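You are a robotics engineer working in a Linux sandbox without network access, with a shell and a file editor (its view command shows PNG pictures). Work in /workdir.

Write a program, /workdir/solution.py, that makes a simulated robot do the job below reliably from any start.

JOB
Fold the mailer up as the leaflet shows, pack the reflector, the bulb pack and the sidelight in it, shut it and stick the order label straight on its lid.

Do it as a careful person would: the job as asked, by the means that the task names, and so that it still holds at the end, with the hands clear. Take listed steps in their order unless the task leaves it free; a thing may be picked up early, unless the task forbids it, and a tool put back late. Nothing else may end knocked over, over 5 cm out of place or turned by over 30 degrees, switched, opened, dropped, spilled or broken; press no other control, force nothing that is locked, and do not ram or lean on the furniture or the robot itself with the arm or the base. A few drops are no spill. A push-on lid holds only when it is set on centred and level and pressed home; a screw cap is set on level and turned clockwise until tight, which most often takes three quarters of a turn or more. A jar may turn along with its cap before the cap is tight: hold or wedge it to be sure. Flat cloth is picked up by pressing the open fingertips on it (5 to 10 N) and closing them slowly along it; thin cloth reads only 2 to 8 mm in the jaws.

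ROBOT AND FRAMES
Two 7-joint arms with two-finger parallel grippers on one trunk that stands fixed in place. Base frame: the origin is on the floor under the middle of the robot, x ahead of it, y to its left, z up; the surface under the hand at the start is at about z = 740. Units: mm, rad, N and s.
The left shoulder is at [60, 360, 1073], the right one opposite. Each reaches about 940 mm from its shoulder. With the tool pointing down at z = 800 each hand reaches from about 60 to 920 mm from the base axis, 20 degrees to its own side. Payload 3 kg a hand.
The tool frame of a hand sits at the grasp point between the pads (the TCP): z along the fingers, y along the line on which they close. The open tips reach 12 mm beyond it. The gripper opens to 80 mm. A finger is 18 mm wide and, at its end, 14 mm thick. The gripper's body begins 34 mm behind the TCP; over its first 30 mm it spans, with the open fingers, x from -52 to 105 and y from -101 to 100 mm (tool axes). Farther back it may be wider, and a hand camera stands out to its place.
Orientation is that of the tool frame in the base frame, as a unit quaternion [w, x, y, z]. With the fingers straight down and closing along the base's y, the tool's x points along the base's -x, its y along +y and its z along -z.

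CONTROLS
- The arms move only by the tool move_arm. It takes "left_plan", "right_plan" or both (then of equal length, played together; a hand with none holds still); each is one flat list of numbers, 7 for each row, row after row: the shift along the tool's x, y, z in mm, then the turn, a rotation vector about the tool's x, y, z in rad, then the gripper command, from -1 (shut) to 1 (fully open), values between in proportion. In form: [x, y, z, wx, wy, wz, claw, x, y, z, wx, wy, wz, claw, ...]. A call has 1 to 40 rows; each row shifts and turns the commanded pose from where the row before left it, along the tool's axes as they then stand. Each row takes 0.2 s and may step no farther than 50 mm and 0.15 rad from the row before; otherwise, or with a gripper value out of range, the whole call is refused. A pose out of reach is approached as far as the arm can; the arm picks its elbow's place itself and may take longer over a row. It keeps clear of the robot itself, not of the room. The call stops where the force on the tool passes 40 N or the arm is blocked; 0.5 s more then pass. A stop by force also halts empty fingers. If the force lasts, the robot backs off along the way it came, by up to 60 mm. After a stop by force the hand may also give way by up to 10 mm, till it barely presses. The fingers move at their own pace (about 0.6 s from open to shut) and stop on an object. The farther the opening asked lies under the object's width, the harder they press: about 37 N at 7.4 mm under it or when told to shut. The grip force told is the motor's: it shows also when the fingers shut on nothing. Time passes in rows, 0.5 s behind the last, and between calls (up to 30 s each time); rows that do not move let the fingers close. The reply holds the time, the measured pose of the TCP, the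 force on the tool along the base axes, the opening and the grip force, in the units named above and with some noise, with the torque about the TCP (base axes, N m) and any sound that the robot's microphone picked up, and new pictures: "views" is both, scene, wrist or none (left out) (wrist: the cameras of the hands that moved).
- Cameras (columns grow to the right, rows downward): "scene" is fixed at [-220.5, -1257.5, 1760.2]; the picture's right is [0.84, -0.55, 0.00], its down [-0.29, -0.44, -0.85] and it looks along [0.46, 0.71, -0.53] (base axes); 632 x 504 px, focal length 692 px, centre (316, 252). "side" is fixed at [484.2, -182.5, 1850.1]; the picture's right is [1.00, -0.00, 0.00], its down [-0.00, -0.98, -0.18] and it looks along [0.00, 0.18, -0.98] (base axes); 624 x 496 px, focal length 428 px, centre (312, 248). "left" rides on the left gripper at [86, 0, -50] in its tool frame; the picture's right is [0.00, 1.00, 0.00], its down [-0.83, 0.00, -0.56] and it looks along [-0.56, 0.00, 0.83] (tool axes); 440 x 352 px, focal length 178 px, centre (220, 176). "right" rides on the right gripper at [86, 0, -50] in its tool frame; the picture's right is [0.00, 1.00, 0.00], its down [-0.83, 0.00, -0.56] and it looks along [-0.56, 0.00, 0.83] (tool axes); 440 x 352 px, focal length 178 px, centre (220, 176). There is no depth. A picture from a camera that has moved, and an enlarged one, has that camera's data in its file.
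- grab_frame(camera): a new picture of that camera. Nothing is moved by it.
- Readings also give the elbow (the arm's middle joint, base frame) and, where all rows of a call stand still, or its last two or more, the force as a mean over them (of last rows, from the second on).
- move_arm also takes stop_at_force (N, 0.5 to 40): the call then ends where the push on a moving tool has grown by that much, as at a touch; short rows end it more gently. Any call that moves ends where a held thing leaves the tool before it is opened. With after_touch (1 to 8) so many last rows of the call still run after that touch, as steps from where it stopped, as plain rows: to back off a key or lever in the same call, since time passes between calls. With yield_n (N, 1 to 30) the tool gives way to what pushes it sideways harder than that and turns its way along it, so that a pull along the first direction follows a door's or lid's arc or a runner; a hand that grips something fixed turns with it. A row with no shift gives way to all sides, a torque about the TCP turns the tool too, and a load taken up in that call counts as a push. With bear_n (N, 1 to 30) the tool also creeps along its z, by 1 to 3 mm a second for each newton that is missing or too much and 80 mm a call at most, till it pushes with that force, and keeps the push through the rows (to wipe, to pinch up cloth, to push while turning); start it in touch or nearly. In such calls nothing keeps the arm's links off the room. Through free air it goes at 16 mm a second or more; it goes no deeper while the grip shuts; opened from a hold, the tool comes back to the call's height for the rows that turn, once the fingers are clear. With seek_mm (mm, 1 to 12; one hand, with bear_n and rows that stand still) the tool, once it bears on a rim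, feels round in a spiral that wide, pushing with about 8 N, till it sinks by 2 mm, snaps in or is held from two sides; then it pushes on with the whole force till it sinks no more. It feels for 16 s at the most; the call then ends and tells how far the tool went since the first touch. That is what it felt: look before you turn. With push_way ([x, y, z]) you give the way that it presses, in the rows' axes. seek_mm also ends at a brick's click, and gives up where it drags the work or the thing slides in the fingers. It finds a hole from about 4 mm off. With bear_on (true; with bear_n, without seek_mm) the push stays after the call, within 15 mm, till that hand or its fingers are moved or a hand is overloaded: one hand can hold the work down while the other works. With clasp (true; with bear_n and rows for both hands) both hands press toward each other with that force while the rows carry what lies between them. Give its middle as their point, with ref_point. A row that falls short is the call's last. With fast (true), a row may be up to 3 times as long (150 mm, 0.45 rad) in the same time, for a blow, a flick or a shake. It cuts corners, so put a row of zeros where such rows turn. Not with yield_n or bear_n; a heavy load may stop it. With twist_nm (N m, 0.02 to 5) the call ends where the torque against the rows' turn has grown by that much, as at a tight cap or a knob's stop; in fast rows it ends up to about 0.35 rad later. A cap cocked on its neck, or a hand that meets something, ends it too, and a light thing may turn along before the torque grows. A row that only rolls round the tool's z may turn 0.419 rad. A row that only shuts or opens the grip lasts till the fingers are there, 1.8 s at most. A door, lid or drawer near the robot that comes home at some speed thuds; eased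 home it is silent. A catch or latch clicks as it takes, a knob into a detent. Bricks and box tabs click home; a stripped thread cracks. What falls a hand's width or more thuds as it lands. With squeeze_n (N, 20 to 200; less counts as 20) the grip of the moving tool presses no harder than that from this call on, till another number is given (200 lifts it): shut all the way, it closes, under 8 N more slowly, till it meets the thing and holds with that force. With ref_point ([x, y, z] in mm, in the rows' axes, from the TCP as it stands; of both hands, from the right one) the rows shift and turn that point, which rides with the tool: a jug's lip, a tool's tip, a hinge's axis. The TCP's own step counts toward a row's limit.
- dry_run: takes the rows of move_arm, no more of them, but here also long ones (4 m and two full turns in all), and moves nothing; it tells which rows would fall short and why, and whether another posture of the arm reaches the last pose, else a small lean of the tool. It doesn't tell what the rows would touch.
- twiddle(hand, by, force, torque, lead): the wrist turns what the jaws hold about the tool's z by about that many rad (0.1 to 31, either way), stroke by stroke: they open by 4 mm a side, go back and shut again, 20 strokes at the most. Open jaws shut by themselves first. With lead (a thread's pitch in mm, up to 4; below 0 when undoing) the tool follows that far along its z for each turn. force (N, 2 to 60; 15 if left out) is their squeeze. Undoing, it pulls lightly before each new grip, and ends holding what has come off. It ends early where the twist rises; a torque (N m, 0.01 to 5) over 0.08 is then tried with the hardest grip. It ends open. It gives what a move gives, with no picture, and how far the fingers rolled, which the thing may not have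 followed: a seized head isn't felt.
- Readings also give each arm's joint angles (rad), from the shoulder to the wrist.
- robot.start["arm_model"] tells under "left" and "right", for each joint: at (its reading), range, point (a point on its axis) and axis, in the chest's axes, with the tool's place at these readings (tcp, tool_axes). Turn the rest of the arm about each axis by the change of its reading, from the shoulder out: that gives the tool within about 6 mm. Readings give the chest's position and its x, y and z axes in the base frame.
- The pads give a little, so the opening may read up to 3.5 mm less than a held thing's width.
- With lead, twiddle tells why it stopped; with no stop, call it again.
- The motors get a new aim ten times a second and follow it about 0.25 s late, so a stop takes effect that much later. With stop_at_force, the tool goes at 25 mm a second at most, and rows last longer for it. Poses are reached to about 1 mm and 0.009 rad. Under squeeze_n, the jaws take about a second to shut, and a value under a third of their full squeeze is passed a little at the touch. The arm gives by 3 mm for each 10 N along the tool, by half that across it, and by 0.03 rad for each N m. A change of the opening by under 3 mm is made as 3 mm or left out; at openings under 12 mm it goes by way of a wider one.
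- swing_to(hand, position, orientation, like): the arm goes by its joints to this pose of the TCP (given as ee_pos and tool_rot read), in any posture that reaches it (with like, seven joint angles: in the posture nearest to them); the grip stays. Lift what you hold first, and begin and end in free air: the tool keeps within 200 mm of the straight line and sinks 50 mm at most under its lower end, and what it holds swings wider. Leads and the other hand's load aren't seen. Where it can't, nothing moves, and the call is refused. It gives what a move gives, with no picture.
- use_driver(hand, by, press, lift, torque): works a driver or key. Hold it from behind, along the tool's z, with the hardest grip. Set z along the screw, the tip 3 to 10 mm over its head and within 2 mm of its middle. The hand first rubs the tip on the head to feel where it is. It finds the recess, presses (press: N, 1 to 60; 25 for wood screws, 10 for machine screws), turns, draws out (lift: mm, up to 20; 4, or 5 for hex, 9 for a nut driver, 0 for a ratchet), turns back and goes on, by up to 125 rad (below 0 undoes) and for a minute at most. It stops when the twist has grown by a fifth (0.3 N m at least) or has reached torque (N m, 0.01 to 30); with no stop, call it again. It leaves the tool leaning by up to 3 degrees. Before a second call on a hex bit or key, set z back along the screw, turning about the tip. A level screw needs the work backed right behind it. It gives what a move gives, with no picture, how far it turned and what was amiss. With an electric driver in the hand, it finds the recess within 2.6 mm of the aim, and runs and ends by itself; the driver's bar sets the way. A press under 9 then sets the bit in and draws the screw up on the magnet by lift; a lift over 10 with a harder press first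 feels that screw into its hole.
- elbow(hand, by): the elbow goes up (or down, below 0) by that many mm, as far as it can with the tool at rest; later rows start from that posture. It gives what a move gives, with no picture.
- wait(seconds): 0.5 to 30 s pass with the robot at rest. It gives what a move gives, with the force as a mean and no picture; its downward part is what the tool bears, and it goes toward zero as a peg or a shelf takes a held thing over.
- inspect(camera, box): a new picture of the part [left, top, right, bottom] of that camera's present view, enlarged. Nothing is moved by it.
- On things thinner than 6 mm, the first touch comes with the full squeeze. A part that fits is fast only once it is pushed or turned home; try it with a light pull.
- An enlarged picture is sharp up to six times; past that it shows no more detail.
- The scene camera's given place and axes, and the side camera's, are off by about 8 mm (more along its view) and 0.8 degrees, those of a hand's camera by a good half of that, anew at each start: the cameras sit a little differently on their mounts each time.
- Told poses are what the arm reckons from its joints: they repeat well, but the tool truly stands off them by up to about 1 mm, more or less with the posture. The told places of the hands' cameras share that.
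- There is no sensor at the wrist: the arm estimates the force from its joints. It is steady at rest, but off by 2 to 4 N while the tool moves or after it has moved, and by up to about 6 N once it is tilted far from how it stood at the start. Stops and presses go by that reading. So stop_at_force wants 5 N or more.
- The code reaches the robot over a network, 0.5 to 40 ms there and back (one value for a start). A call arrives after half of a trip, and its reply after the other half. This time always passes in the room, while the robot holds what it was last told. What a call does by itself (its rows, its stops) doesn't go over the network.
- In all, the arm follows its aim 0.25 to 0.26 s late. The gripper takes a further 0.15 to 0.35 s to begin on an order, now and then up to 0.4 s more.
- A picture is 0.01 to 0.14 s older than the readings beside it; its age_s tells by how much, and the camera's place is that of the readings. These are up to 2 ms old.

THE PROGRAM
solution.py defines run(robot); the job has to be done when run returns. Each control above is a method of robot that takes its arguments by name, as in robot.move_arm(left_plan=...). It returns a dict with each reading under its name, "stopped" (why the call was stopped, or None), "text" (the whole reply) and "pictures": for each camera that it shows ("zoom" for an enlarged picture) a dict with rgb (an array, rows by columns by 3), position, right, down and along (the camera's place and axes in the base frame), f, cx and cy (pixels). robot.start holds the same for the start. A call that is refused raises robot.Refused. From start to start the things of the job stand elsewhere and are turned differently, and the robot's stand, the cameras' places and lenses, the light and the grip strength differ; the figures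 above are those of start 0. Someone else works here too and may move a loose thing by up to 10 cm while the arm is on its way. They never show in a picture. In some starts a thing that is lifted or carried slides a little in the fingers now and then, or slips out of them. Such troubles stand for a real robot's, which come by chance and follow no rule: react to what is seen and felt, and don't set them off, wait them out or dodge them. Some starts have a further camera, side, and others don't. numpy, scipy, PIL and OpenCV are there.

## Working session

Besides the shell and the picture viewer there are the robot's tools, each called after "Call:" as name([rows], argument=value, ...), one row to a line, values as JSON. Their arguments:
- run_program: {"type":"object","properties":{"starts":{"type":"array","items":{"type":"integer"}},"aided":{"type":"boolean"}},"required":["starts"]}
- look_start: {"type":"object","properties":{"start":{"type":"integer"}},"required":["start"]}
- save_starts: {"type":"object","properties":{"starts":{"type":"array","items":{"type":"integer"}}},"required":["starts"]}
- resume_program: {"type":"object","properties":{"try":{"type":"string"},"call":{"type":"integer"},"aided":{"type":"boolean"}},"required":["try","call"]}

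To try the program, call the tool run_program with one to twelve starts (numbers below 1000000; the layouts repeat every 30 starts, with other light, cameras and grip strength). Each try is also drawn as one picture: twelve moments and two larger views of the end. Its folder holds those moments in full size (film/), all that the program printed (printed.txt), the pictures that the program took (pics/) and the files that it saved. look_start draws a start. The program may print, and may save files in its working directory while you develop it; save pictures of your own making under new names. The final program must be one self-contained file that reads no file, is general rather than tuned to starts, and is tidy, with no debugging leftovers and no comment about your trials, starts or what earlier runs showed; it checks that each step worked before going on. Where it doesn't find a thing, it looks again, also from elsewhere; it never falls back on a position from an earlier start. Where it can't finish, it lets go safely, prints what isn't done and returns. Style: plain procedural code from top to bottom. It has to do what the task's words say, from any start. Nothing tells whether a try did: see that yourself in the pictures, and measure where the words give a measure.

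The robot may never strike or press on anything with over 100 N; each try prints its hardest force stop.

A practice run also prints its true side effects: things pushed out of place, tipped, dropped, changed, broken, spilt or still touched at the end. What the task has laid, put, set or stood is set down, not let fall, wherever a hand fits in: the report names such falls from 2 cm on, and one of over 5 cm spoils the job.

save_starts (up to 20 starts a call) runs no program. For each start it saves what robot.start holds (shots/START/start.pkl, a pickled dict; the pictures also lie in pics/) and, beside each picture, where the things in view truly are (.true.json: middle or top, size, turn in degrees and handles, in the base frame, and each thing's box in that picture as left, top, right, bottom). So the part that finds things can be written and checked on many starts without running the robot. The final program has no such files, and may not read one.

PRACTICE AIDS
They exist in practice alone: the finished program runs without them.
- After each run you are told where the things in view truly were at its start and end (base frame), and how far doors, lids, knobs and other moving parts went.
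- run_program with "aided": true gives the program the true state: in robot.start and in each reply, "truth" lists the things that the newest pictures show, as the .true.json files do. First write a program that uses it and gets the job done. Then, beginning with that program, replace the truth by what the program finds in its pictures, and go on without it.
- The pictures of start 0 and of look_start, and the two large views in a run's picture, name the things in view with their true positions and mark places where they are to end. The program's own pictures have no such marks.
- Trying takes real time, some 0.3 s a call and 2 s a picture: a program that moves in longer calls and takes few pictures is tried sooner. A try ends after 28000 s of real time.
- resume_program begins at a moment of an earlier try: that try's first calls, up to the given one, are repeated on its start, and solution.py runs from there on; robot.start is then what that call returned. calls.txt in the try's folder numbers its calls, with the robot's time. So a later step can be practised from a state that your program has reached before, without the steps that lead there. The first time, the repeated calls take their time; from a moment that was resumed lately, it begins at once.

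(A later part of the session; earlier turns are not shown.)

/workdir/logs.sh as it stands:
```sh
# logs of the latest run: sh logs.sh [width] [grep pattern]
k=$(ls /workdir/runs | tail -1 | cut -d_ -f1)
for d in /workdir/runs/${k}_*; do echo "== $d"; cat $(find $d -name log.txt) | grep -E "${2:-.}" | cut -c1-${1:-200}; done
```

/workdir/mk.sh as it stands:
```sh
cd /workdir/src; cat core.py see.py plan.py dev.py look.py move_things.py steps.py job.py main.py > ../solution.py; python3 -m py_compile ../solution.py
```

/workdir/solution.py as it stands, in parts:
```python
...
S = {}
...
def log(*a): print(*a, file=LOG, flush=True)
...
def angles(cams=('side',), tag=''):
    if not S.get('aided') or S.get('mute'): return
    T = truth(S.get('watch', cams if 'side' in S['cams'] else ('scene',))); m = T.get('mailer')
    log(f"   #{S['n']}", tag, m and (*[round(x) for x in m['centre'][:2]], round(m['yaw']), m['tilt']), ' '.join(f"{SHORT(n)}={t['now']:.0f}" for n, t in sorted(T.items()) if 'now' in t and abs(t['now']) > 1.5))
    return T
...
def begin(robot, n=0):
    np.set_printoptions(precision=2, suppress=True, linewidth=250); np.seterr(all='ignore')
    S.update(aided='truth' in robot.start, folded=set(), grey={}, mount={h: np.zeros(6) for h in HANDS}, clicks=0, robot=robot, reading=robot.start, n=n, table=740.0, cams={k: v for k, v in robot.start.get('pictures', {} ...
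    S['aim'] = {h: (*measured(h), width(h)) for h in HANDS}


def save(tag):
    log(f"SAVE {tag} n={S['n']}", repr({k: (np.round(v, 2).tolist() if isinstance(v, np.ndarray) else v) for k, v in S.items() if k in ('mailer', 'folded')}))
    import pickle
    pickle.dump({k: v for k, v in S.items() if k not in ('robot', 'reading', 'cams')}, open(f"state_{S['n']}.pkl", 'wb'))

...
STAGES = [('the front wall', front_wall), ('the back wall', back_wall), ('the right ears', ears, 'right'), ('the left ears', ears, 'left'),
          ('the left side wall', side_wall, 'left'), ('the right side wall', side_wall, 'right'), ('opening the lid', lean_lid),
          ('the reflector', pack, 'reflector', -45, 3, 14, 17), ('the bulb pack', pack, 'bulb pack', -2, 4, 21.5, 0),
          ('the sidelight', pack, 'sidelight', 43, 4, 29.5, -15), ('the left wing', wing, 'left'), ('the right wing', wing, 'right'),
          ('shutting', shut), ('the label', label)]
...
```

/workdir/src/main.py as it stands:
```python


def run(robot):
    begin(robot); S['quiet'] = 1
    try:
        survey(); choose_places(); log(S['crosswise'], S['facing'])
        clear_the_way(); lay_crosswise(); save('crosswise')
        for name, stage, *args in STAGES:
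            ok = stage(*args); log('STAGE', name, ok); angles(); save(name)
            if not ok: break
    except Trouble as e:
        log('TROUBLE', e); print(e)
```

```bash
cd /workdir && cat src/see.py src/look.py
```

```text
def mirrored(half):
    return np.array(half + [(-x, y) for x, y in half[::-1]], float)


def rounded(length, breadth, radius):
    corners = [(x * (length / 2 - radius), y * (breadth / 2 - radius)) for x, y in ((1, -1), (1, 1), (-1, 1), (-1, -1))]
    return np.array([(x + radius * cos(90 * k + a), y + radius * sin(90 * k + a))
                     for k, (x, y) in enumerate(corners) for a in (-90, -60, -30, 0)])


BLANK = mirrored([(12, -114.7), (80, -114.7), (109, -110.6), (132.6, -96.5), (132, -52.6), (149.5, -53.3), (155, -49), (219.7, -45.9),
                  (219.7, 45.9), (155, 49), (149.5, 53.3), (132, 52.6), (132.6, 96.5), (108, 111), (87, 111.5), (77, 117.2),
                  (97.6, 123.5), (113, 135.7), (131.1, 158.8), (131.1, 188.8), (80, 207.2), (72.6, 218), (72.5, 253.3),
                  (66.3, 265.3), (54.2, 271.4)])
MAP = np.stack(np.meshgrid(np.arange(100.0, 1150, 4), np.arange(-800.0, 700, 4), indexing='ij'), -1)
GOODS = {'reflector': (87.3, 33, 8.3), 'bulb pack': (70.5, 44, 1), 'sidelight': (68.5, 32.7, 16.3)}
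GOOD_SIDES = {'reflector': (10.4, 15), 'bulb pack': (5, 16.5), 'sidelight': (9.8, 14.3)}
LABEL = rounded(76, 58, 1)
LABEL_HEIGHT = 75.5
FEEDER = rounded(124, 142, 1) + (0, 42)


def placed(points, place):
    """Points (x, y) of a thing's own frame in the base frame, with the thing at `place` (x, y, yaw)."""
    return np.asarray(points, float) @ rot_z(place[2])[:2, :2].T + vec(*place[:2])


def lifted(points, z):
    """Points (x, y) at the height z over the table."""
    return np.concatenate([points, (S['table'] + z + 0 * points[..., 0])[..., None]], -1)


def take_view(hand, picture):
    """The picture in units of the table's grey, with NaN where the hand itself shows."""
    rgb = picture['rgb'].astype(np.float32) + 1
    rgb[226:, :158] = rgb[226:, 276:] = rgb[300:] = np.nan
    if hand not in S['grey']:
        S['grey'][hand] = np.median(rgb[(np.abs(np.log(rgb[..., 0] / rgb[..., 2])) < 0.27) & (rgb[..., 1] > 60)], 0)
    axes = np.array([picture['right'], picture['down'], picture['along']]).T
    return dict(picture, hand=hand, rgb=rgb / S['grey'][hand], axes=axes, position=vec(*picture['position']))


def snapshot(hand):
    S['n'] += 1  # DEV
    return take_view(hand, S['robot'].grab_frame(camera=hand)['pictures'][hand])


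def camera_of(view):
    """The camera's place and axes, corrected for the way that it sits on its mount."""
    mount = S['mount'][view['hand']]
    return view['position'] + view['axes'] @ mount[:3], view['axes'] @ Rotation.from_rotvec(np.radians(mount[3:])).as_matrix()


def project(view, points):
    position, axes = camera_of(view)
    q = (points - position) @ axes
    return vec(view['cx'], view['cy']) + view['f'] * q[..., :2] / np.maximum(q[..., 2:], 1)


def sample(image, uv):
    uv = (np.clip(uv, -9, 9999) - 0.5).astype(np.float32)
    return cv2.remap(image, uv[..., 0], uv[..., 1], cv2.INTER_LINEAR, borderValue=[np.nan] * 3)


def from_above(view, z=0.0, grid=MAP):
    return sample(view['rgb'], project(view, lifted(grid, z)))


def likeness(name, rgb):
    """How much each pixel has the colour of that thing: about 1 on it, and 0 or less beside it."""
    r, g, b = np.moveaxis(rgb, -1, 0)
    if name == 'reflector':
        return (r - 2.5 * g + 1.5 * b) / 0.5
    if name == 'bulb pack':
        return (b - r) / 0.4
    if name == 'sidelight':
        return np.maximum(np.minimum(r - g - 0.3, g - b) / 0.35, np.minimum((r - 1.6) / 0.3, np.minimum(r - g - 0.1, g - b) / 0.1))
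    if name == 'label':
        return np.minimum((r - 1) / 0.5, (r - b) / 0.1 + 0.3) * (r < 1.35 * b)
    if name == 'leaflet':
        return (r - b) / 0.2
    return (r - b) / 0.48 * ((r < 1.55 * g) & (g < 1.9 * b))


def match(votes, outline, yaws, rim=3):
    """The place (x, y, yaw) where `outline` best covers the map's votes (1 for, -1 against), and how well."""
    half = int(np.abs(np.linalg.norm(outline, axis=1)).max() / 4) + rim + 1
    padded = cv2.copyMakeBorder(votes.astype(np.float32), *[half] * 4, cv2.BORDER_CONSTANT, value=0)
    best = (-1.0, None)
    for yaw in yaws:
        inside = np.zeros((2 * half + 1,) * 2, np.float32)
        cv2.fillPoly(inside, [np.int32(16 * (placed(outline, (0, 0, yaw))[:, ::-1] / 4 + half))], 1, shift=4)
        pattern = 2 * inside - cv2.dilate(inside, cv2.getStructuringElement(cv2.MORPH_ELLIPSE, (2 * rim + 1,) * 2))
        scores = cv2.matchTemplate(padded, pattern, cv2.TM_CCORR) / np.abs(pattern).sum()
        if scores.max() > best[0]:
            best = (scores.max(), vec(*MAP[np.unravel_index(scores.argmax(), scores.shape)], yaw))
    return best[::-1]


def votes_of(views, name, z):
    """For each cell of the map, from -1 to 1: do the views that show it show the thing there?"""
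    maps = [from_above(view, z) for view in views]
    seen = sum(np.isfinite(rgb[..., 0]) for rgb in maps)
    return (2.0 * sum(likeness(name, rgb) > 0.5 for rgb in maps) - seen) / np.maximum(seen, 1)


def edges_of(outline, heights=(2.3, 3), spacing=4.0):
    """Rows (x, y, nx, ny, foot, top): points on the sides of a prism, whose outline runs counterclockwise."""
    rows = []
    for a, b in zip(outline, np.roll(outline, -1, 0)):
        length = np.linalg.norm(b - a)
        way, count = (b - a) / length, int(length / spacing)
        rows += [(*(a + way * length * (k + 0.5) / count), way[1], -way[0], *heights) for k in range(count)]
    return np.array(rows)


def find_edges(view, name, edges, place, reach):
    """Where the thing ends in the picture, near these edges of a prism: rows (x, y, z, u, v, nu, nv)."""
    points, out = placed(edges[:, :2], place), placed(edges[:, 2:4], (0, 0, place[2]))
    z = np.where(((camera_of(view)[0][:2] - points) * out).sum(1) > 0, edges[:, 4], edges[:, 5])
    uv = project(view, lifted(points, z))
    normal = project(view, lifted(points + out[:, ::-1] * (-1, 1), z)) - uv
    normal = normal[:, ::-1] * (-1, 1) / (np.linalg.norm(normal, axis=1, keepdims=True) + 1e-9)
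    steps = np.arange(-reach - 4, reach + 4.1, 0.5)
    profiles = sample(likeness(name, view['rgb']), uv[:, None] + steps[:, None] * normal[:, None])
    windows = np.lib.stride_tricks.sliding_window_view(profiles, 17, 1)
    falls = np.nan_to_num((windows[..., 4:8].mean(2) - windows[..., 9:13].mean(2)) * (windows[..., 13:].mean(2) < 0.4))
    best = falls.argmax(1)
    window = windows[np.arange(len(best)), best]
    inner, outer = window[:, 1:4].mean(1), window[:, 13:16].mean(1)
    good = (inner - outer > 0.35) & (falls.max(1) > 0.2) & np.isfinite(window).all(1)
    shift = steps[best + 4] - 0.25 + 0.5 * (window[:, 4:13] - outer[:, None]).sum(1) / np.maximum(inner - outer, 0.1)
    return np.c_[edges[:, :2], z, uv + shift[:, None] * normal, normal][good]


def misses(view, found, place):
    """How far, in pixels, the edges of a thing at `place` lie from those that were found."""
    return ((project(view, lifted(placed(found[:, :2], place), found[:, 2])) - found[:, 3:5]) * found[:, 5:]).sum(1)


def softened(pixels):
    return pixels / np.sqrt(1 + np.abs(pixels) / 0.3)


def refine(views, name, edges, place, reaches=(8, 4, 2)):
    """Fits the place of a prism to its edges in the views; also gives the share of them that fit."""
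    def pixels(x):
        return np.concatenate([misses(view, rows, x) for view, rows in zip(views, found)])

    for reach in reaches:
        found, start = [find_edges(view, name, edges, place, reach) for view in views], vec(*place)
        place = least_squares(lambda x: np.r_[softened(pixels(x)), 0.01 * (x - start)], start, max_nfev=15).x
    return place, (np.abs(pixels(place)) < 1.5).sum() / len(edges) / len(views)


def find_blank(views):
    return match(votes_of(views, 'card', 3), BLANK, range(-180, 180, 4), 8)


def find_good(views, name):
    return match(votes_of(views, name, 14) * (MAP[..., 1] < S.get('end', 640)), rounded(*GOODS[name]), range(-90, 90, 10))


def find_label(views):
    votes = cv2.morphologyEx(votes_of(views, 'label', LABEL_HEIGHT), cv2.MORPH_CLOSE, np.ones((4, 4)))
    return match(votes * (MAP[..., 0] < S['leaflet'].min() + 60), LABEL, range(-170, -10, 5))


def under_blank():
    corners = np.int32((placed(BLANK, S['mailer']) - MAP[0, 0])[:, ::-1] / 4 + 0.5)
    return cv2.dilate(cv2.fillPoly(np.zeros(MAP.shape[:2], np.uint8), [corners], 1), np.ones((5, 5))) > 0


def find_leaflet(views):
    """For each y of the map, the x at which the leaflet begins."""
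    shown = np.uint8((votes_of(views, 'leaflet', 0) > 0) & (MAP[..., 0] > S['mailer'][0]) & ~under_blank())
    _, parts, sizes, _ = cv2.connectedComponentsWithStats(cv2.morphologyEx(shown, cv2.MORPH_OPEN, np.ones((5, 5))))
    if len(sizes) < 2:
        raise Trouble('the leaflet was not found')
    leaflet = cv2.dilate(np.uint8(parts == 1 + sizes[1:, 4].argmax()), np.ones((1, 9)))
    return np.where(leaflet, MAP[..., 0], 2000).min(0)


def table_edge(views, axis, start, way, band):
    """The first line that runs right across `band`, going along `axis` from `start`; else where the views end."""
    grid = np.moveaxis(MAP, axis, 0)
    grid = grid[:, (grid[0, :, 1 - axis] > band[0]) & (grid[0, :, 1 - axis] < band[1])]
    rgb = np.concatenate([from_above(view, 0, np.ascontiguousarray(grid)) for view in views], 1)
    steps = np.ma.median(np.ma.masked_invalid(np.abs(rgb[4:] - rgb[:-4]).sum(2)), axis=1).filled(1)
    steps[[0, -1]] = 1
    lines = grid[2:-2, 0, axis][steps > 0.18]
    return lines[way * (lines - start) > 0][::way][0] + 4 * way


def calibrate(views, place):
    """Fits the place of the flat blank and the mounts of both cameras to the views."""
    def residuals(x):
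        S['mount'] = {'left': x[3:9], 'right': x[9:]}
        pixels = np.concatenate([misses(view, edges, x[:3]) for view, edges in zip(views, found)])
        return np.r_[softened(pixels), 0.3 * x[3:] / np.tile([4, 4, 7, 0.5, 0.5, 0.5], 2)]

    x = np.r_[place, S['mount']['left'], S['mount']['right']]
    for reach in (10, 4, 2):
        found = [find_edges(view, 'card', edges_of(BLANK), x[:3], reach) for view in views]
        x = least_squares(residuals, x, x_scale='jac', max_nfev=12).x
        residuals(x)
    return x[:3]


def look_from(poses):
    """Takes the hands to their poses, high over the work, and returns their views."""
    move_both({hand: way_over(hand, pose, pose[0][2] - S['table']) + [pose] for hand, pose in poses.items()})
    return [snapshot(hand) for hand in poses]


def look_around(hands=HANDS, rise=0.0):
    views = []
    for x, y, z, camera, lean in ((560, 440, 350, 90, 12), (560, 180, 320, 90, 0), (690, 190, 320, 20, 0),
                                  (580, 170, 320, 180, 0), (400, 170, 320, 180, 0)):
        views += look_from({hand: (vec(x - rise, SIDE[hand] * y - 40, S['table'] + z + rise),
                                   attitude(SIDE[hand] * camera, lean, -90 * SIDE[hand]), 80) for hand in hands})
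    return views


def survey():
    """Finds the blank, the goods, the label, the leaflet and the table's edges, and how the cameras sit."""
    for rise in (0, 40):
        views = look_around(rise=rise)
        blank, quality = find_blank(views)
        log('blank', blank, quality)  # DEV
        if quality < 0.6:
            continue
        S['mailer'] = calibrate(views, blank)
        S['leaflet'] = find_leaflet(views)
        found = {name: find_good(views, name) for name in GOODS}
        found['label'] = find_label(views[1:4:2])
        places = np.array([place for place, _ in found.values()])
        S['near'] = max(table_edge(views, 0, places[:, 0].min() - 30, -1, (-700, 450)), S['leaflet'].min() - 560)
        S['end'] = table_edge(views, 1, max(places[:, 1].max() + 30, 380), 1, (S['near'] + 20, S['near'] + 450))
        log(S['mailer'], S['mount'], 'near', S['near'], 'end', S['end'], 'far', S['leaflet'].min(), found)  # DEV
        if min(quality for _, quality in found.values()) > 0.2:
            S['goods'] = {name: found[name][0] for name in GOODS}
            S['label'] = refine(views[1:2], 'label', edges_of(LABEL, (LABEL_HEIGHT,) * 2), found['label'][0])[0]
            return
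    raise Trouble('not all things of the job were found')


def mailer_outline():
    """What the mailer covers of the table as far as it is folded, and those of its edges that have a sure place."""
    folded = S['folded']
    outline, edges = BLANK.copy(), edges_of(BLANK)
    box = edges_of(rounded(179.4, 106.6, 0.1), (0.5, 65))
    parts = {'front wall': (0, -1), 'back wall': (0, 1), 'left wall': (-1, 0), 'right wall': (1, 0)}
    for part, out in parts.items():
        limit = 89.7 if out[0] else 53.3
        if part in folded:
            outline -= np.maximum(outline @ out - limit, 0)[:, None] * out
            edges = edges[edges[:, :2] @ out < limit + 0.5]
            if part != 'back wall' or 'lid' in folded:
                edges = np.r_[edges, box[box[:, 2:4] @ out > 0.9]]
    return outline, edges


def look_at_mailer(hands=HANDS, aside=True):
    """Measures anew where the mailer is, and returns the views."""
    outline, edges = mailer_outline()
    for attempt in range(3):
        x, y = placed(MIDDLE * ('back wall' not in S['folded']), S['mailer'])
        views = look_from({hand: (vec(max(x - 100, 380), y + 150 * SIDE[hand], S['table'] + 280 + 30 * attempt), attitude(180), 80) for hand in hands})
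        place, share = refine(views, 'card', edges, S['mailer'])
        if share < 0.5:
            guess = match(votes_of(views, 'card', 3), outline, S['mailer'][2] + np.arange(-40, 41, 4), 4)[0]
            place, share = max((place, share), refine(views, 'card', edges, guess, (16, 8, 4, 2)), key=lambda fit: fit[1])
        log(f"  look#{S['n']}", place.round(1), 'moved', (place - S['mailer']).round(1), round(share, 2))  # DEV
        if share > 0.3:
            S['mailer'] = place
            if aside:
                rest(*hands)
            return views
    raise Trouble('the mailer was not found')


def is_bare(views, xs, ys, zs, side=1):
    """Is there no card at these points of the mailer's frame?"""
    points = np.array([[on_mailer((x, y, z), np.eye(3), 0, (0, 0, 0), side)[0] for x in xs for y in ys for z in zs]])
    bare = np.any([likeness('card', sample(view['rgb'], project(view, points))) < 0.4 for view in views], 0)
    log('  bare', xs, ys, zs, side, bare.mean().round(2))  # DEV
    return bare.mean() > 0.6
```

```bash
cd /workdir && cat src/plan.py src/move_things.py
```

```text
SHOULDER = {'left': vec(60, 360), 'right': vec(60, -360)}
MIDDLE = vec(0, 41.5)
ENDS = (((26, 269.2), (26, -113.3)), ((131.5, 78), (-131.5, 78)), ((131.5, -76), (-131.5, -76)))
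BROAD, NARROW, LEANING = (90, 0), (0, 5), (0, 22)
CLASPS = [(ends[::way], styles) for styles in ((BROAD, BROAD), (BROAD, LEANING), (NARROW, NARROW), (NARROW, LEANING))
          for ends in ENDS for way in (1, -1)] + [(ENDS[0][::way], (LEANING, LEANING)) for way in (1, -1)]
HAND_SHAPE = np.array([(x, y, z) for x, z in ((-20, -34), (20, -34), (-26, -70), (26, -70)) for y in range(-100, 101, 25)] +
                      [(x, y, z) for x, z in ((-9, 12), (9, 12), (-52, -45), (77, -50), (105, -55)) for y in (-15, 15)])


def in_reach(hand, pose):
    return 318 < np.linalg.norm((pose[0] - 250 * pose[1][:, 2])[:2] - SHOULDER[hand]) < 780


def off_feeder(points):
    """How far the nearest of the points (x, y) stands from the feeder."""
    beyond = np.abs((points - S['label'][:2]) @ rot_z(S['label'][2])[:2, :2] - (0, 42)) - (62, 71)
    return (np.linalg.norm(np.maximum(beyond, 0), axis=1) + np.minimum(beyond.max(1), 0)).min()


def off_leaflet(points):
    return (np.interp(points[:, 1], MAP[0, :, 1], S['leaflet']) - points[:, 0]).min()


def off_line(point, a, b):
    t = np.clip((point - a) @ (b - a) / ((b - a) @ (b - a) + 1e-9), 0, 1)
    return np.linalg.norm(point - a - t * (b - a))


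def choose_places():
    """Where the mailer lies crosswise while its long walls are raised, and where it then stands facing the robot."""
    feeder = placed(FEEDER, S['label'])[:, 1].max()
    x = min(max(S['near'] + 210, 500), S['leaflet'].min() - 242)
    S['crosswise'] = vec(x, max(feeder + 290, -80, 300 - 0.8 * x), 0)
    S['facing'] = vec(min(max(S['near'] + 110, 490), S['leaflet'].min() - 195), max(feeder + 380, 0), -90)


def in_the_way(point, margin=45.0):
    """Would a thing at `point` be touched by the mailer or by the fingers that fold it?"""
    crosswise, facing = S['crosswise'], S['facing']
    lanes = [(placed(MIDDLE, S['mailer']), placed(MIDDLE, crosswise), 265), (crosswise[:2], facing[:2], 235),
             (*placed([(40, 270), (40, 385)], crosswise), 25), (*placed([(-200, -8), (-320, -8)], facing), 35)]
    return any(off_line(point, a, b) < half + margin for a, b, half in lanes)


def parking_place(point, others, hands):
    """The free spot nearest to `point` that these hands reach."""
    spots = [vec(x, y) for x in np.arange(S['near'] + 70, S['near'] + 600, 15) for y in np.arange(150, S['end'] - 45, 15)
             if off_leaflet(vec(x, y) + [(75, -105), (75, 0), (75, 105)]) > 0]
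    spots = [p for p in spots if all(335 < np.linalg.norm(p - SHOULDER[hand]) < 765 for hand in hands)
             and all(np.linalg.norm(p - q) > 108 for q in others)]
    for p in sorted(spots, key=lambda p: np.linalg.norm(p - point)):
        if len(hands) > 1 or not in_the_way(p, 52):
            return p
    raise Trouble('there is no free spot to put the goods aside')


def clasp_poses(place, clasp, gap, z):
    """The shut fingers of each hand at their end of the blank, `gap` away from it."""
    ends, poses = placed(clasp[0], place), {}
    for hand, end, far_end, (turn, lean) in zip(HANDS, ends, ends[::-1], clasp[1]):
        out = (end - far_end) / np.linalg.norm(end - far_end)
        R = attitude(heading(out) + turn * SIDE[hand], lean, heading(-out))
        face = vec(-9 * cos(turn), -13.5 * sin(turn) * SIDE[hand], 12)
        poses[hand] = (lifted(end + (gap + 2.5 * sin(lean)) * out, z) - R @ face, R, 0)
    return poses


def slant(place, clasp):
    return abs(wrap(heading(np.subtract(*placed(clasp[0], place))) - 90))


def clasp_is_clear(place, clasp):
    if slant(place, clasp) > 54 or placed(clasp[0], place)[:, 0].min() < S['near'] + 20:
        return False
    for hand, pose in clasp_poses(place, clasp, 4, 0).items():
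        shape = HAND_SHAPE @ pose[1].T + pose[0] - vec(0, 0, S['table'])
        if (not in_reach(hand, pose) or off_feeder(shape[shape[:, 2] < LABEL_HEIGHT + 9, :2]) < 10
                or off_leaflet(shape[:, :2] - 0.5 * shape[:, 2:] * (1, 0)) < 10):
            return False
    return True


def next_stroke(yaw):
    """The first of the fewest strokes that turn the blank back by `yaw` and lay it crosswise: its clasp and its places."""
    start, target = placed(MIDDLE, S['mailer']), placed(MIDDLE, S['crosswise'])
    shifts, turns = int(np.linalg.norm(target - start) / 15) + 1, int(abs(yaw) / 4.5) + 1
    outline = edges_of(BLANK, spacing=12)[:, :2]
    room = np.minimum((14, 8), vec(off_feeder(placed(outline, S['mailer'])), off_leaflet(placed(outline, S['mailer']))) - 2)

    def place(i, j):
        angle = yaw * (1 - j / turns)
        return vec(*(start + (target - start) * i / shifts - placed(MIDDLE, (0, 0, angle))), angle)

    queue, done = [(0.0, ((0, 0, k),)) for k in range(len(CLASPS))], set()
    while queue:
        cost, path = heapq.heappop(queue)
        i, j, k = path[-1]
        if path[-1] in done or not (0 <= i <= shifts + 3 and -5 <= j <= turns):
            continue
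        done.add(path[-1])
        card = placed(outline, place(i, j))
        if not clasp_is_clear(place(i, j), CLASPS[k]) or off_feeder(card) < room[0] or off_leaflet(card) < room[1]:
            continue
        if (i, j) == (shifts, turns):
            count = [node[2] == path[0][2] for node in path + ((0, 0, None),)].index(False)
            return CLASPS[path[0][2]], [place(*node[:2]) for node in path[:count]]
        awkward = 1 + (slant(place(i, j), CLASPS[k]) / 45) ** 4 + k / 20
        for di, dj in ((1, 1), (1, 0), (0, 1), (1, -1), (-1, 1), (-1, 0), (0, -1)):
            heapq.heappush(queue, (cost + awkward * np.hypot(di, dj), path + ((i + di, j + dj, k),)))
        for other_clasp in range(len(CLASPS)):
            heapq.heappush(queue, (cost + 60, path + ((i, j, other_clasp),)))
    return None


def over_good(hand, place, z, opening):
    """The grip across a thing that lies at `place`; the hand leans a little at the limits of its reach."""
    out = place[:2] - SHOULDER[hand]
    lean = (np.clip(np.linalg.norm(out), 325, 772) - np.linalg.norm(out)) / 4.3
    R = attitude(wrap(place[2], 150 * SIDE[hand], 180), lean, heading(out))
    return lifted(placed((8, 0), (*place[:2], heading(R[:, 0]))), z + 8) - 12 * R[:, 2], R, opening


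def hand_for(place):
    return 'left' if np.linalg.norm(place[:2] - SHOULDER['left']) > 295 and place[1] > -150 else 'right'


def good_edges(name, z=0.0):
    return edges_of(rounded(*GOODS[name]), vec(*GOOD_SIDES[name]) + z, 2.5)


def search_good(hand, name):
    x, y, _ = S['goods'][name]
    for camera, height in ((180, 230), (100, 300)):
        views = look_from({hand: (vec(np.clip(x, 420, 720), min(y, 380), S['table'] + height), attitude(camera * SIDE[hand]), 80)})
        place, quality = find_good(views, name)
        log('  search', name, place, quality)  # DEV
        if quality > 0.4:
            return refine(views, name, good_edges(name), place)[0]
    place, quality = find_good(look_around([hand]), name)
    if quality < 0.3:
        raise Trouble(f'the {name} was not found')
    return place


def take_good(hand, name):
    """Looks at the thing from close by and grips it; False if it isn't in the fingers then."""
    place, breadth = S['goods'][name], GOODS[name][1]
    hover = over_good(hand, place, 62, 80)
    travel(hand, hover, 110)
    order('wait', seconds=0.5)
    seen, share = refine([snapshot(hand)], name, good_edges(name), place, (14, 6, 3))
    log(f"  {name}#{S['n']}", seen.round(1), (seen - place).round(1), round(share, 2))  # DEV
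    S['goods'][name] = seen if share > 0.45 else search_good(hand, name)
    if share <= 0.45 or np.linalg.norm(seen[:2] - place[:2]) > 15:
        return False
    try:
        move(hand, [over_good(hand, seen, z, breadth + 25) for z in (50, 30, 15, 6, 0)])
        grip(hand, 0)
    except Trouble:
        move(hand, [shifted(S['aim'][hand], (0, 0, 50))])
    log('   width', width(hand))  # DEV
    if holds(hand, name):
        return True
    grip(hand, 80)
    return False


def holds(hand, name):
    return abs(width(hand) - GOODS[name][1]) < 6


def in_hand(hand, name):
    """The place (x, y, yaw) of the held thing, with x from the fingertips toward the camera."""
    view, (p, R) = snapshot(hand), measured(hand)
    upright = attitude(0) @ R.T
    view.update(position=upright @ (view['position'] - p) + vec(0, 0, S['table'] + 20), axes=upright @ view['axes'])
    place, share = refine([view], name, good_edges(name), (-8, 0, 0), (24, 10, 4))
    log(f"   in hand#{S['n']}", name, place.round(1), round(share, 2), width(hand))  # DEV
    return place


def put_aside(name):
    hand = hand_for(S['goods'][name])
    if hand == 'right':
        travel('left', (vec(430, 640, S['table'] + 300), attitude(180), 80), 300)
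    others = [place[:2] for other_name, place in S['goods'].items() if other_name != name]
    spot = vec(*parking_place(S['goods'][name][:2], others, {hand, 'left'}), 0)
    if take_good(hand, name):
        move(hand, way_over(hand, over_good(hand, spot, 19, 0), 39), step=30)
        in_hand(hand, name)  # DEV
        if holds(hand, name):
            move(hand, [over_good(hand, spot, 0.5, 0)], step=6)
            grip(hand, GOODS[name][1] + 25)
        S['goods'][name] = spot if width(hand) > 10 else search_good(hand, name)
    if hand == 'right':
        rest('right')


def clear_the_way():
    """Puts aside those of the goods that the folding would touch."""
    for _ in range(12):
        names = [name for name, place in S['goods'].items() if in_the_way(place[:2]) or hand_for(place) == 'right']
        if not names:
            return
        put_aside(max(names, key=lambda name: S['goods'][name][1]))
    raise Trouble('the goods could not be put aside')


def lay_crosswise():
    """Slides and turns the flat blank between both hands, stroke by stroke, till its front faces the robot's right."""
    for _ in range(9):
        look_at_mailer(aside=False)
        S['mailer'][2] = yaw = wrap(S['mailer'][2])
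        if abs(yaw) < 4 and np.abs(S['mailer'][:2] - S['crosswise'][:2]).max() < 8:
            rest(*HANDS)
            return True
        stroke = next_stroke(yaw) or next_stroke(yaw - 360 * np.sign(yaw))
        if not stroke:
            raise Trouble('there is no room to turn the blank')
        clasp, places = stroke
        log('stroke', clasp, places[0].round(), places[-1].round())  # DEV

        def hands_at(steps):
            return {hand: [clasp_poses(place, clasp, gap, table[hand] + z)[hand] for place, gap, z in steps] for hand in HANDS}

        travel_both(clasp_poses(places[0], clasp, 7, 10), 120)
        table = feel_table(clasp_poses(places[0], clasp, 7, 0))
        move_both(hands_at([(places[0], 6, 1.7), (places[0], 0, 1.7)]), step=2.5)
        halves = [place for a, b in zip(places, places[1:]) for place in ((a + b) / 2, b)]
        move_both(hands_at([(place, 0, 1.7) for place in halves + places[-1:]]), jolts=3)
        move_both(hands_at([(places[-1], gap, z) for gap, z in ((2, 1.9), (5, 3), (7, 10), (7, 90))]))
        S['mailer'] = places[-1]
    return False
```

```bash
cd /workdir && sh logs.sh 190 | awk '/^==/{print} /SAVE crosswise/{p=1} p' | grep -v "^    table" | head -190
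```

```text
== /workdir/runs/059_start14
SAVE crosswise n=55 {'folded': set(), 'mailer': [445.62, -56.7, 0.11]}
    drift#56 l [-0.6  0.4 -0.5] [ 6. -0. -2.]
#57 t85 l p 25 19 9 e -0.4 0.4 -5.5 F -4 2 19 w50 
    drift#58 r [-0.1  0.  -0.1] [2. 0. 2.]
#59 t89 r p -50 -173 0 e -0.3 -0.2 -2.3 F -1 1 9 w80 
#61 t92 r p -50 -168 1 e -0.2 2.7 0.1 F -1 -10 2 w79 
#62 t100 r p -49 -52 26 e -0.7 1.9 -2.6 F -2 -7 7 w79 
   #63  (446, -56, -1, 0) fw=143 lfe=-15 rfe=-15
  look#69 [445.6 -55.7  -0.6] moved [ 0.   1.  -0.7] 0.83
    drift#70 l [-0.1  0.   0.3] [-2.  2.  2.]
    drift#70 r [-0.1  0.1  0.5] [-0. -2. -0.]
  bare (-60, -30, 30, 60) (-68,) (3,) 1 1.0
STAGE the front wall True
   #71  (446, -56, -1, 0) fw=85 lfe=-9 rfe=-9
SAVE the front wall n=71 {'folded': {'front wall'}, 'mailer': [445.64, -55.65, -0.56]}
    drift#72 r [-1.7 -0.4  1.3] [3. 2. 2.]
#73 t127 r p -36 176 9 e -0.3 -0.2 -5.2 F -2 -2 13 w40 
    drift#74 l [-0.2  0.   0.2] [-2. -4.  0.]
#75 t131 l p 40 331 1 e 0.1 -0.6 -2.4 F -3 0 7 w80 
#77 t134 l p 40 324 2 e -0.1 -3.5 -0.5 F -2 8 2 w79 
#78 t137 l p 41 304 44 e -0.8 -2.6 -1.2 F -1 10 1 w79 
   #79  (445, -57, -1, 0) tf=48
    drift#84 r [ 0.4 -0.   0.5] [ 2.  2. -2.]
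#85 t155 r p -188 -0 3 e 0.5 0.1 -4.3 F -1 -3 12 w66 
#86 t156 r p -188 -0 3 e 0.4 0.1 -5.1 F -2 -4 14 w66 
    drift#87 l [-0.4 -0.2 -0. ] [ 2.  3. -0.]
   #90  (442, -59, -2, 13) bw=27 lfe=-9 liw=6 lwt=6 l=11 tf=29
#91 t179 l p 0 55 49 e -0.5 -1.3 0.8 F 0 4 2 w12 
#92 t182 l p 1 18 34 e -0.6 -2.1 -2.9 F -1 7 9 w12 
   #93  (446, -61, -2, 0) bw=139 fw=85 lbe=-4 lfe=-9 l=2 rbe=-4
   #96  (446, -61, -2, 0) bw=82 lfe=-9 l=2
  look#101 [446.3 -60.1  -2.1] moved [ 0.7 -4.4 -1.5] 0.59
    drift#102 l [ 0.4  0.5 -0.3] [-2.  0. -2.]
    drift#102 r [ 1.5 -0.1 -0.6] [ 2. -2.  2.]
  bare (-50, 0, 50) (150, 190) (3,) 1 1.0
STAGE the back wall True
   #103  (446, -61, -2, 0) bw=82 fw=85 l=2 rfe=-9 tf=24
SAVE the back wall n=103 {'folded': {'front wall', 'back wall'}, 'mailer': [446.32, -60.09, -2.07]}
    drift#104 l [ 0.8  1.2 -0.7] [-0. -4.  3.]
#105 t210 l p -55 -54 48 e 0.4 0.7 -3.0 F -4 -2 8 w0 
#106 t215 l p -55 -54 47 e 0.1 0.8 -3.7 F 3 -5 13 w0 
    drift#107 r [0.7 1.  0. ] [ 2. -2.  4.]
   #109  (544, 8, -67, 56) fw=74 lbe=-21 lfe=-2 llw=8 low=2 l=12 rfe=-2 tf=-24
   #112  (547, 9, -66, 54) fw=74 lbe=-21 lfe=-2 llw=12 low=2 l=12 rfe=-4
    drift#113 r [0.1 0.1 0. ] [-3.  2. -1.]
   #116  (532, 31, -84, 53) bw=144 fw=72 lfe=-2 llw=2 l=12 rbe=-19 rfe=-2 rlw=13 tf=-13
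   #119  (533, 30, -84, 54) fw=72 lfe=-2 llw=2 l=12 rbe=-18 rfe=-2 tf=-12
#124 t270 l p -75 -55 194 e 1.1 0.2 38.9 F -0 0 -0 w30  left hand out of reach, approached as far as the arm can: row 4 (row 4: joint 5, 6 at its end (1 is at the shoulder); short by 38.0 mm
#124 t270 r p 149 -16 268 e 0.9 0.3 -0.2 F -0 -0 -0 w80  left hand out of reach, approached as far as the arm can: row 4 (row 4: joint 5, 6 at its end (1 is at the shoulder); short by 38.0 m
#125 t270 l p -75 -57 202 e 0.8 1.6 29.8 F 0 0 1 w30  left hand out of reach, approached as far as the arm can: row 1 (row 1: joint 5, 6 at its end (1 is at the shoulder); short by 30.0 mm a
#125 t270 r p 151 -23 268 e -0.5 0.3 0.1 F 1 -1 1 w80  left hand out of reach, approached as far as the arm can: row 1 (row 1: joint 5, 6 at its end (1 is at the shoulder); short by 30.0 mm 
#126 t271 l p -75 -57 204 e 0.4 1.3 30.9 F 0 0 -0 w30  left hand out of reach, approached as far as the arm can: row 1 (row 1: joint 5, 6 at its end (1 is at the shoulder); short by 31.0 mm 
#126 t271 r p 150 -31 267 e 0.3 -0.3 0.7 F 1 1 -0 w80  left hand out of reach, approached as far as the arm can: row 1 (row 1: joint 5, 6 at its end (1 is at the shoulder); short by 31.0 mm 
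TROUBLE a pose is out of reach
== /workdir/runs/059_start5
== /workdir/runs/059_start5
blank [740. -28.  76.] 0.8929072
[736.31 -31.74  77.01] {'left': array([ 3.26,  1.4 , -2.52,  0.25, -0.72,  0.12]), 'right': array([ 3.25, -2.18,  4.76,  0.83, -0.12, -0.35])} near 452.0 end 648.0 far 1000.0 {'reflector': (
[662.    56.27   0.  ] [562.   146.27 -90.  ]
    drift#16 l [ 0.3 -0.4  0.5] [ 2. -0. -2.]
  sidelight#18 [647.2 340.1 -17.6] [-0.8  0.1 -7.6] 1.0
   width 30.0
   in hand#22 sidelight [-7.5  0.4 -0.8] 0.7 30.0
    drift#25 l [0.3 0.2 0. ] [-2.  1. -0.]
  bulb pack#27 [653.  229.8 -29.1] [-3.   1.8 10.9] 1.0
   width 42.6
   in hand#31 bulb pack [-6.4  0.4 -0.2] 0.72 42.6
    drift#34 l [-0.1  0.6 -0.4] [-3.  2. -4.]
  reflector#36 [558.3 217.2 -65.9] [-1.7  1.2  4.1] 1.0
   width 31.5
   in hand#40 reflector [-7.3  0.1 -0.3] 0.82 31.9
  look#45 [736.3 -31.8  77. ] moved [-0. -0. -0.] 0.97
stroke (((131.5, 78), (-131.5, 78)), ((90, 0), (0, 22))) [736. -32.  77.] [713. -13.  43.]
    drift#46 l [0.2 0.2 0. ] [-4.  0. -1.]
    drift#46 r [-0.5 -0.6  0.5] [ 1. -0.  3.]
#47 t70 l p 152 78 0 e -0.2 -0.2 -1.9 F 1 6 4 w0 
  look#54 [726.4 -17.   47.6] moved [13.7 -4.1  4.8] 0.91
stroke (((131.5, 78), (-131.5, 78)), ((90, 0), (90, 0))) [726. -17.  48.] [724. -19.  43.]
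    drift#55 l [-0.3  0.1  0.2] [-1.  3. -4.]
    drift#55 r [-0.4 -0.1  0.9] [ 4. -1.  1.]
#56 t85 l p 152 78 0 e -0.1 0.1 -2.0 F -0 4 4 w0 
  look#63 [724.5 -19.3  43.1] moved [ 0.3 -0.1 -0.2] 0.92
stroke (((26, 269.2), (26, -113.3)), ((90, 0), (0, 22))) [724. -19.  43.] [662.  56.   0.]
    drift#64 l [-0.  -0.   0.3] [-5.  2.  1.]
    drift#64 r [0.  0.7 0.6] [ 2. -1.  1.]
#65 t100 l p 26 290 0 e -0.3 -0.2 -1.9 F -1 3 5 w0 
#65 t100 r p 26 -130 3 e 0.2 0.0 -1.5 F -3 0 5 w0 
#67 t102 l p 27 284 1 e -0.5 -0.9 0.7 F -0 6 0 w0 
#68 t107 r p -60 -11 4 e 1.1 1.4 0.9 F -4 -2 2 w0 
  look#72 [676.8  54.7   3.1] moved [14.8 -1.6  3.1] 0.91
stroke (((26, 269.2), (26, -113.3)), ((90, 0), (90, 0))) [677.  55.   3.] [662.  56.   0.]
    drift#73 l [-0.6 -0.4  1. ] [-6.  2.  2.]
    drift#73 r [-0.4  0.8  1.2] [-2. -2.  2.]
#77 t120 l p 27 284 1 e -0.3 -0.9 0.5 F -0 6 -1 w0 
  look#81 [661.8  55.6  -0. ] moved [-0.2 -0.7 -0. ] 0.92
    drift#82 l [-0.4  1.  -0.4] [-2.  2.  4.]
    drift#82 r [ 0.5  1.  -0.6] [ 0.  0. -4.]
SAVE crosswise n=82 {'folded': set(), 'mailer': [661.81, 55.57, -0.01]}
    drift#83 l [0.1 0.  0.4] [5. 2. 4.]
#84 t133 l p 25 20 9 e 0.0 -0.1 -4.8 F -6 -0 12 w50 
#85 t134 l p 25 20 9 e 0.0 -0.1 -6.0 F -7 0 14 w50 
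    drift#86 r [ 1.1 -0.1 -0.6] [-0. -2. -4.]
#89 t141 r p -50 -168 0 e 0.1 3.3 0.1 F 0 -7 -1 w79 
#90 t149 r p -50 -53 26 e -0.3 2.4 -2.1 F -0 -6 6 w79 
   #91  (662, 56, 0, 0) fw=142 lfe=-15 rfe=-15
  look#97 [662.   56.6  -0.6] moved [ 0.2  1.1 -0.6] 0.84
    drift#98 l [ 0.7  0.1 -0.2] [-2.  0.  4.]
    drift#98 r [-0.3  0.1  0. ] [-2.  0. -4.]
  bare (-60, -30, 30, 60) (-68,) (3,) 1 1.0
STAGE the front wall True
   #99  (662, 56, 0, 0) fw=85 lfe=-8
SAVE the front wall n=99 {'folded': {'front wall'}, 'mailer': [662.04, 56.62, -0.59]}
    drift#100 r [0.1 0.6 1.7] [ 4. -2. -1.]
#101 t176 r p -36 175 8 e -0.2 0.4 -4.6 F -2 1 5 w40 
#102 t177 r p -36 175 8 e -0.2 0.4 -6.8 F -4 -0 8 w40 
#103 t178 r p -36 175 8 e -0.2 0.4 -7.7 F -4 -1 10 w40 
    drift#104 l [-0.1 -0.3 -0.6] [-2.  2. -0.]
#107 t185 l p 40 324 1 e 0.5 -3.7 -0.1 F -1 9 1 w79 
#108 t188 l p 41 304 44 e -0.7 -2.9 -1.1 F -1 9 3 w78 
   #109  (661, 56, -1, 0) tf=49
    drift#114 r [-0.1  0.1 -0.7] [ 4. -2. -2.]
#115 t206 r p -188 0 3 e 0.1 -0.1 -3.7 F -3 -3 7 w66 
#116 t207 r p -188 0 3 e 0.1 -0.1 -5.6 F -4 -4 10 w66 
#117 t207 r p -188 0 3 e 0.1 -0.1 -6.2 F -5 -4 13 w66 
    drift#118 l [0.6 0.1 0.5] [-1.  1.  1.]
   #121  (658, 52, -2, 13) bw=27 lfe=-8 liw=6 lwt=6 l=10 tf=30
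#123 t234 l p 0 18 34 e -0.4 -1.6 -2.3 F -4 6 6 w12 
   #124  (663, 48, -3, 0) bw=137 fw=84 lbe=-2 lfe=-8 rbe=-2
   #127  (663, 48, -3, 0) bw=80 lfe=-8
  look#132 [662.9  48.1  -3.4] moved [ 0.8 -8.5 -2.8] 0.69
    drift#133 l [ 0.  -0.6  0.2] [-2.  2. -0.]
    drift#133 r [-1.   0.2 -1.4] [-4. -2. -2.]
  bare (-50, 0, 50) (150, 190) (3,) 1 1.0
STAGE the back wall True
   #134  (663, 48, -3, 0) bw=80 fw=84 lfe=-8 tf=25
SAVE the back wall n=134 {'folded': {'back wall', 'front wall'}, 'mailer': [662.87, 48.08, -3.37]}
    drift#135 l [-1.3  0.3  1.2] [ 0. -4. -3.]
#137 t270 l p -56 -54 45 e 0.6 0.3 -2.4 F -1 -3 8 w3 
    drift#138 r [ 0.9 -0.   0.4] [-2. -2. -0.]
#139 t277 r p 121 -24 24 e -11.6 -3.1 1.9 F 26 3 -1 w74 
   #140  (565, 179, -81, 0) bw=71 fw=90 lfe=-8 rfe=101
   #143  (562, 160, -90, 0) bw=71 fw=87 lfe=-8 rfe=61
    drift#144 r [ 0.5 -1.1  0.1] [-2. -5. -4.]
   #147  (561, 160, -90, 0) bw=63 fw=87 lfe=-8 rbe=125 rfe=61
   #150  (561, 159, -90, 0) bw=63 fw=87 lfe=-8 rbe=74 rfe=61
  look#157 [562.1 159.6 -90.2] moved [ 0.1 13.3 -0.2] 0.99
    drift#158 l [ 0.6 -0.  -0.9] [ 0.  0. -2.]
    drift#158 r [ 0.3 -0.2 -0.4] [ 4.  2. -4.]
  bare (105, 115, 125) (-54,) (35, 42) 1 1.0
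  bare (105, 115, 125) (54,) (35, 42) 1 1.0
STAGE the right ears True
   #159  (561, 159, -90, 0) lfe=-8 rfe=61
SAVE the right ears n=159 {'folded': {'back wall', 'front wall'}, 'mailer': [562.08, 159.59, -90.18]}
    drift#160 r [ 1.6 -0.8 -0.2] [ 0. -4. -7.]
    drift#163 l [ 0.6 -0.5 -0.5] [-2.  2. -2.]
#164 t344 l p -120 -26 25 e 10.7 -1.8 0.6 F -28 -0 1 w74 
   #165  (568, 113, -99, 0) bw=68 fw=91 lfe=104 rbe=74 rfe=60
   #168  (561, 131, -90, 0) fw=87 lfe=60 rbe=73 rfe=60
    drift#169 l [0.8 0.8 0.1] [-1.  0.  0.]
#171 t369 l p -28 35 62 e 0.3 -0.7 0.3 F -2 -4 4 w63 
   #172  (562, 131, -90, 0) bw=70 fw=87 lfe=60 rbe=73 rfe=60
   #175  (561, 131, -90, 0) bw=71 fw=87 lfe=60 rbe=73 rfe=60
#176 t382 l p -302 18 192 e -0.5 -0.0 0.3 F 1 -2 5 w63 
  look#182 [562.6 130.9 -89.8] moved [  0.6 -15.3   0.2] 0.99
    drift#183 l [-0.4 -0.2  0.3] [-4. -2.  2.]
    drift#183 r [-1.6 -0.2 -0.1] [ 4. -0. -6.]
  bare (105, 115, 125) (-54,) (35, 42) -1 1.0
  bare (105, 115, 125) (54,) (35, 42) -1 0.0
STAGE the left ears False
   #184  (562, 131, -90, 0) lfe=60 rfe=60
SAVE the left ears n=184 {'folded': {'back wall', 'front wall'}, 'mailer': [562.64, 130.95, -89.76]}
== /workdir/runs/059_start9
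== /workdir/runs/059_start9
blank [ 400.  -68. -112.] 0.88811487
[ 402.31  -63.78 -112.24] {'left': array([ 1.63, -2.81,  4.77,  0.47, -0.07,  0.12]), 'right': array([  0.43,   2.71, -11.54,   0.07,  -1.05,  -0.01])} near 204.0 end 596.0 far 708.0 {'refle
[466.   -67.95   0.  ] [490.    22.05 -90.  ]
    drift#16 l [ 0.2 -0.4 -0.7] [ 0.  4. -3.]
  bulb pack#18 [514.7 327.   51.9] [-1.3 -1.   1.9] 1.0
   width 42.0
   in hand#22 bulb pack [-6.  -0.4  0.1] 0.48 42.0
    drift#25 l [ 1.9  0.  -0.5] [ 2. -0. -2.]
    drift#26 r [-0.2 -0.8 -1.2] [-1. -2.  1.]
  reflector#28 [282.5 281.7 -67.3] [ 2.5 -2.3  2.7] 1.0
   width 34.2
   in hand#32 reflector [-9.7  0.4  0.2] 0.86 34.2
    drift#35 r [0.5 0.3 0.7] [ 2. -0.  2.]
    drift#36 l [-2.4  0.8  0. ] [ 0.  0. -2.]
  reflector#38 [350.2 179.7   0.2] [ 1.2 -0.3  0.2] 1.0
   width 31.4
```

```bash
cd /workdir && ls runs | tail -8; ls runs/059_start5 runs/036_start14; cat > res.sh <<'E'
# sh res.sh run_folder n  <<< body   : builds solution.py that resumes from that state
python3 - "$1" "$2" <<'P' > /tmp/head.py
import sys, glob, base64, zlib
f = glob.glob(f'/workdir/runs/{sys.argv[1]}/**/state_{sys.argv[2]}.pkl', recursive=True)[0]
print('\n\nSTATE =', repr(base64.b64encode(zlib.compress(open(f, 'rb').read()))))
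print('''
def run(robot):
    import pickle, base64, zlib
    begin(robot); aided, aim = S['aided'], S['aim']
    S.update(pickle.loads(zlib.decompress(base64.b64decode(STATE)))); S['aided'] = aided; S['quiet'] = 1
    S['cams'] = {}
    for c in ('side', 'scene'):
        try:
            S['cams'][c] = robot.grab_frame(camera=c)['pictures'][c]; S['n'] += 1
            break
        except robot.Refused:
            pass
    try:
        body()
    except Trouble as e:
        log('TROUBLE', e); print(e)


def stages(first, last=99):
    for name, stage, *args in STAGES[first:last + 1]:
        ok = stage(*args); log('STAGE', name, ok); angles(); save(name)
        if not ok: break


def body():''')
P
cat /tmp/head.py > /workdir/src/main.py; cat >> /workdir/src/main.py; sh /workdir/mk.sh
E
grep -n "fw=\|rfe" $(find runs/036_start14 -name log.txt) | head -30
```

```text
054_start9
055_start9
056_start9
057_start9
058_start9
059_start14
059_start5
059_start9
runs/036_start14:
calls.txt
film
film.png
log.txt
pics
printed.txt
solution.py

runs/059_start5:
calls.txt
film
film.png
log.txt
pics
printed.txt
solution.py
state_134.pkl
state_159.pkl
state_184.pkl
state_82.pkl
state_99.pkl
1:     ([480.0, 1.0, 752.0], -90.0, 7) bw=67 fw=87 lbe=83 lfe=91 low=6 rfe=94
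5:     ([479.0, 2.0, 742.0], -90.0, 0) bw=67 fw=87 lbe=83 lfe=90 rbe=81 rfe=94 riw=8 row=17 rwt=9
7:     ([479.0, 2.0, 742.0], -90.0, 0) fw=88 lbe=83 lfe=90 rbe=90 rfe=94 riw=12 row=90 rwt=36
9:     ([478.0, 2.0, 741.0], -90.0, 0) bw=67 fw=88 lbe=83 lfe=90 rbe=90 rfe=94 riw=10 row=90 rwt=37
12:     ([476.0, 12.0, 742.0], -90.0, 0) bw=90 fw=85 l=5 rbe=90 rfe=94 riw=7 row=90 rwt=30 tf=25
16:     ([474.0, 1.0, 741.0], -88.0, 0) bw=90 fw=86 l=4 rbe=90 rfe=90 riw=80 row=90 rwt=85 tf=25
19:     ([476.0, 0.0, 741.0], -90.0, 0) bw=90 fw=88 l=4 rbe=90 rfe=89 riw=94 row=90 rwt=86 tf=25
21:     ([476.0, 0.0, 742.0], -90.0, 0) bw=90 fw=88 l=5 rbe=90 rfe=89 riw=93 row=90 rwt=87 tf=25
23:     ([476.0, 0.0, 741.0], -90.0, 0) bw=90 fw=88 l=5 rbe=89 rfe=89 riw=92 row=90 rwt=87 tf=25
26:     ([476.0, 0.0, 741.0], -90.0, 0) bw=90 fw=88 lfe=90 l=4 rbe=89 rfe=89 riw=92 row=90 rwt=87 tf=25
28:     ([476.0, 0.0, 741.0], -90.0, 0) bw=90 fw=88 l=4 rbe=89 rfe=89 riw=92 row=90 rwt=87 tf=25
33:     ([477.0, -3.0, 753.0], -90.0, 7) bw=90 fw=88 l=3 rbe=89 rfe=89 riw=92 row=90 rwt=87
37:     ([477.0, -2.0, 743.0], -90.0, 1) bw=90 fw=89 liw=8 low=16 lwt=9 rbe=89 rfe=89 riw=92 row=90 rwt=87
39:     ([477.0, -3.0, 743.0], -90.0, 2) fw=89 lbe=90 lfe=90 liw=12 low=90 lwt=36 rfe=89 riw=92 row=90 rwt=87
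41:     ([475.0, -5.0, 741.0], -90.0, 0) fw=89 lbe=90 lfe=90 liw=10 low=90 lwt=35 rfe=89 riw=92 row=90 rwt=87
44:     ([473.0, -13.0, 742.0], -90.0, 0) bw=90 fw=89 lbe=90 lfe=90 liw=7 low=90 lwt=28 l=5 tf=25
49:     ([473.0, 0.0, 741.0], -92.0, 0) bw=90 fw=89 lbe=89 lfe=89 liw=76 low=89 lwt=89 l=5 tf=25
51:     ([474.0, 1.0, 742.0], -91.0, 0) bw=90 fw=89 lbe=89 lfe=89 liw=94 low=89 lwt=77 l=5 tf=25
53:     ([474.0, 1.0, 742.0], -91.0, 0) bw=90 fw=89 lbe=89 lfe=89 liw=95 low=89 lwt=76 l=5 tf=25
55:     ([473.0, 1.0, 741.0], -91.0, 0) bw=90 fw=89 lbe=89 lfe=89 liw=97 low=89 lwt=74 l=5 tf=25
57:     ([473.0, 1.0, 741.0], -91.0, 0) bw=90 fw=89 lbe=90 lfe=90 liw=98 low=90 lwt=73 l=5 tf=25
60:     ([474.0, 0.0, 742.0], -91.0, 0) bw=90 fw=89 lbe=90 lfe=90 liw=108 low=90 lwt=72 l=5 tf=25
62:     ([474.0, 0.0, 742.0], -91.0, 0) bw=90 fw=89 lbe=90 lfe=90 liw=108 low=90 lwt=72 l=5 tf=25
64:     ([474.0, 0.0, 741.0], -91.0, 0) bw=90 fw=89 lbe=90 lfe=90 liw=102 low=90 lwt=77 l=5 tf=25
66:     ([474.0, 0.0, 741.0], -91.0, 0) bw=90 fw=89 lbe=90 lfe=90 liw=90 low=90 lwt=89 l=5 tf=25
68:     ([470.0, -3.0, 743.0], -93.0, 1) bw=90 fw=89 lbe=90 lfe=90 liw=89 low=90 lwt=91 l=4 tf=25
70:     ([473.0, -2.0, 742.0], -91.0, 0) bw=90 fw=89 lbe=89 lfe=89 liw=89 low=90 lwt=91 l=5 tf=25
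72:     ([473.0, -2.0, 741.0], -91.0, 0) bw=90 fw=89 lbe=89 lfe=89 liw=89 low=90 lwt=90 l=5 tf=25
75:     ([473.0, -2.0, 741.0], -91.0, 0) bw=90 fw=89 lbe=89 lfe=89 liw=89 low=90 lwt=90 l=4 tf=25
78:     ([474.0, -1.0, 741.0], -91.0, 0) lfe=89 low=90 lwt=90 rbe=89 rfe=89 riw=92 row=90 rwt=87
```

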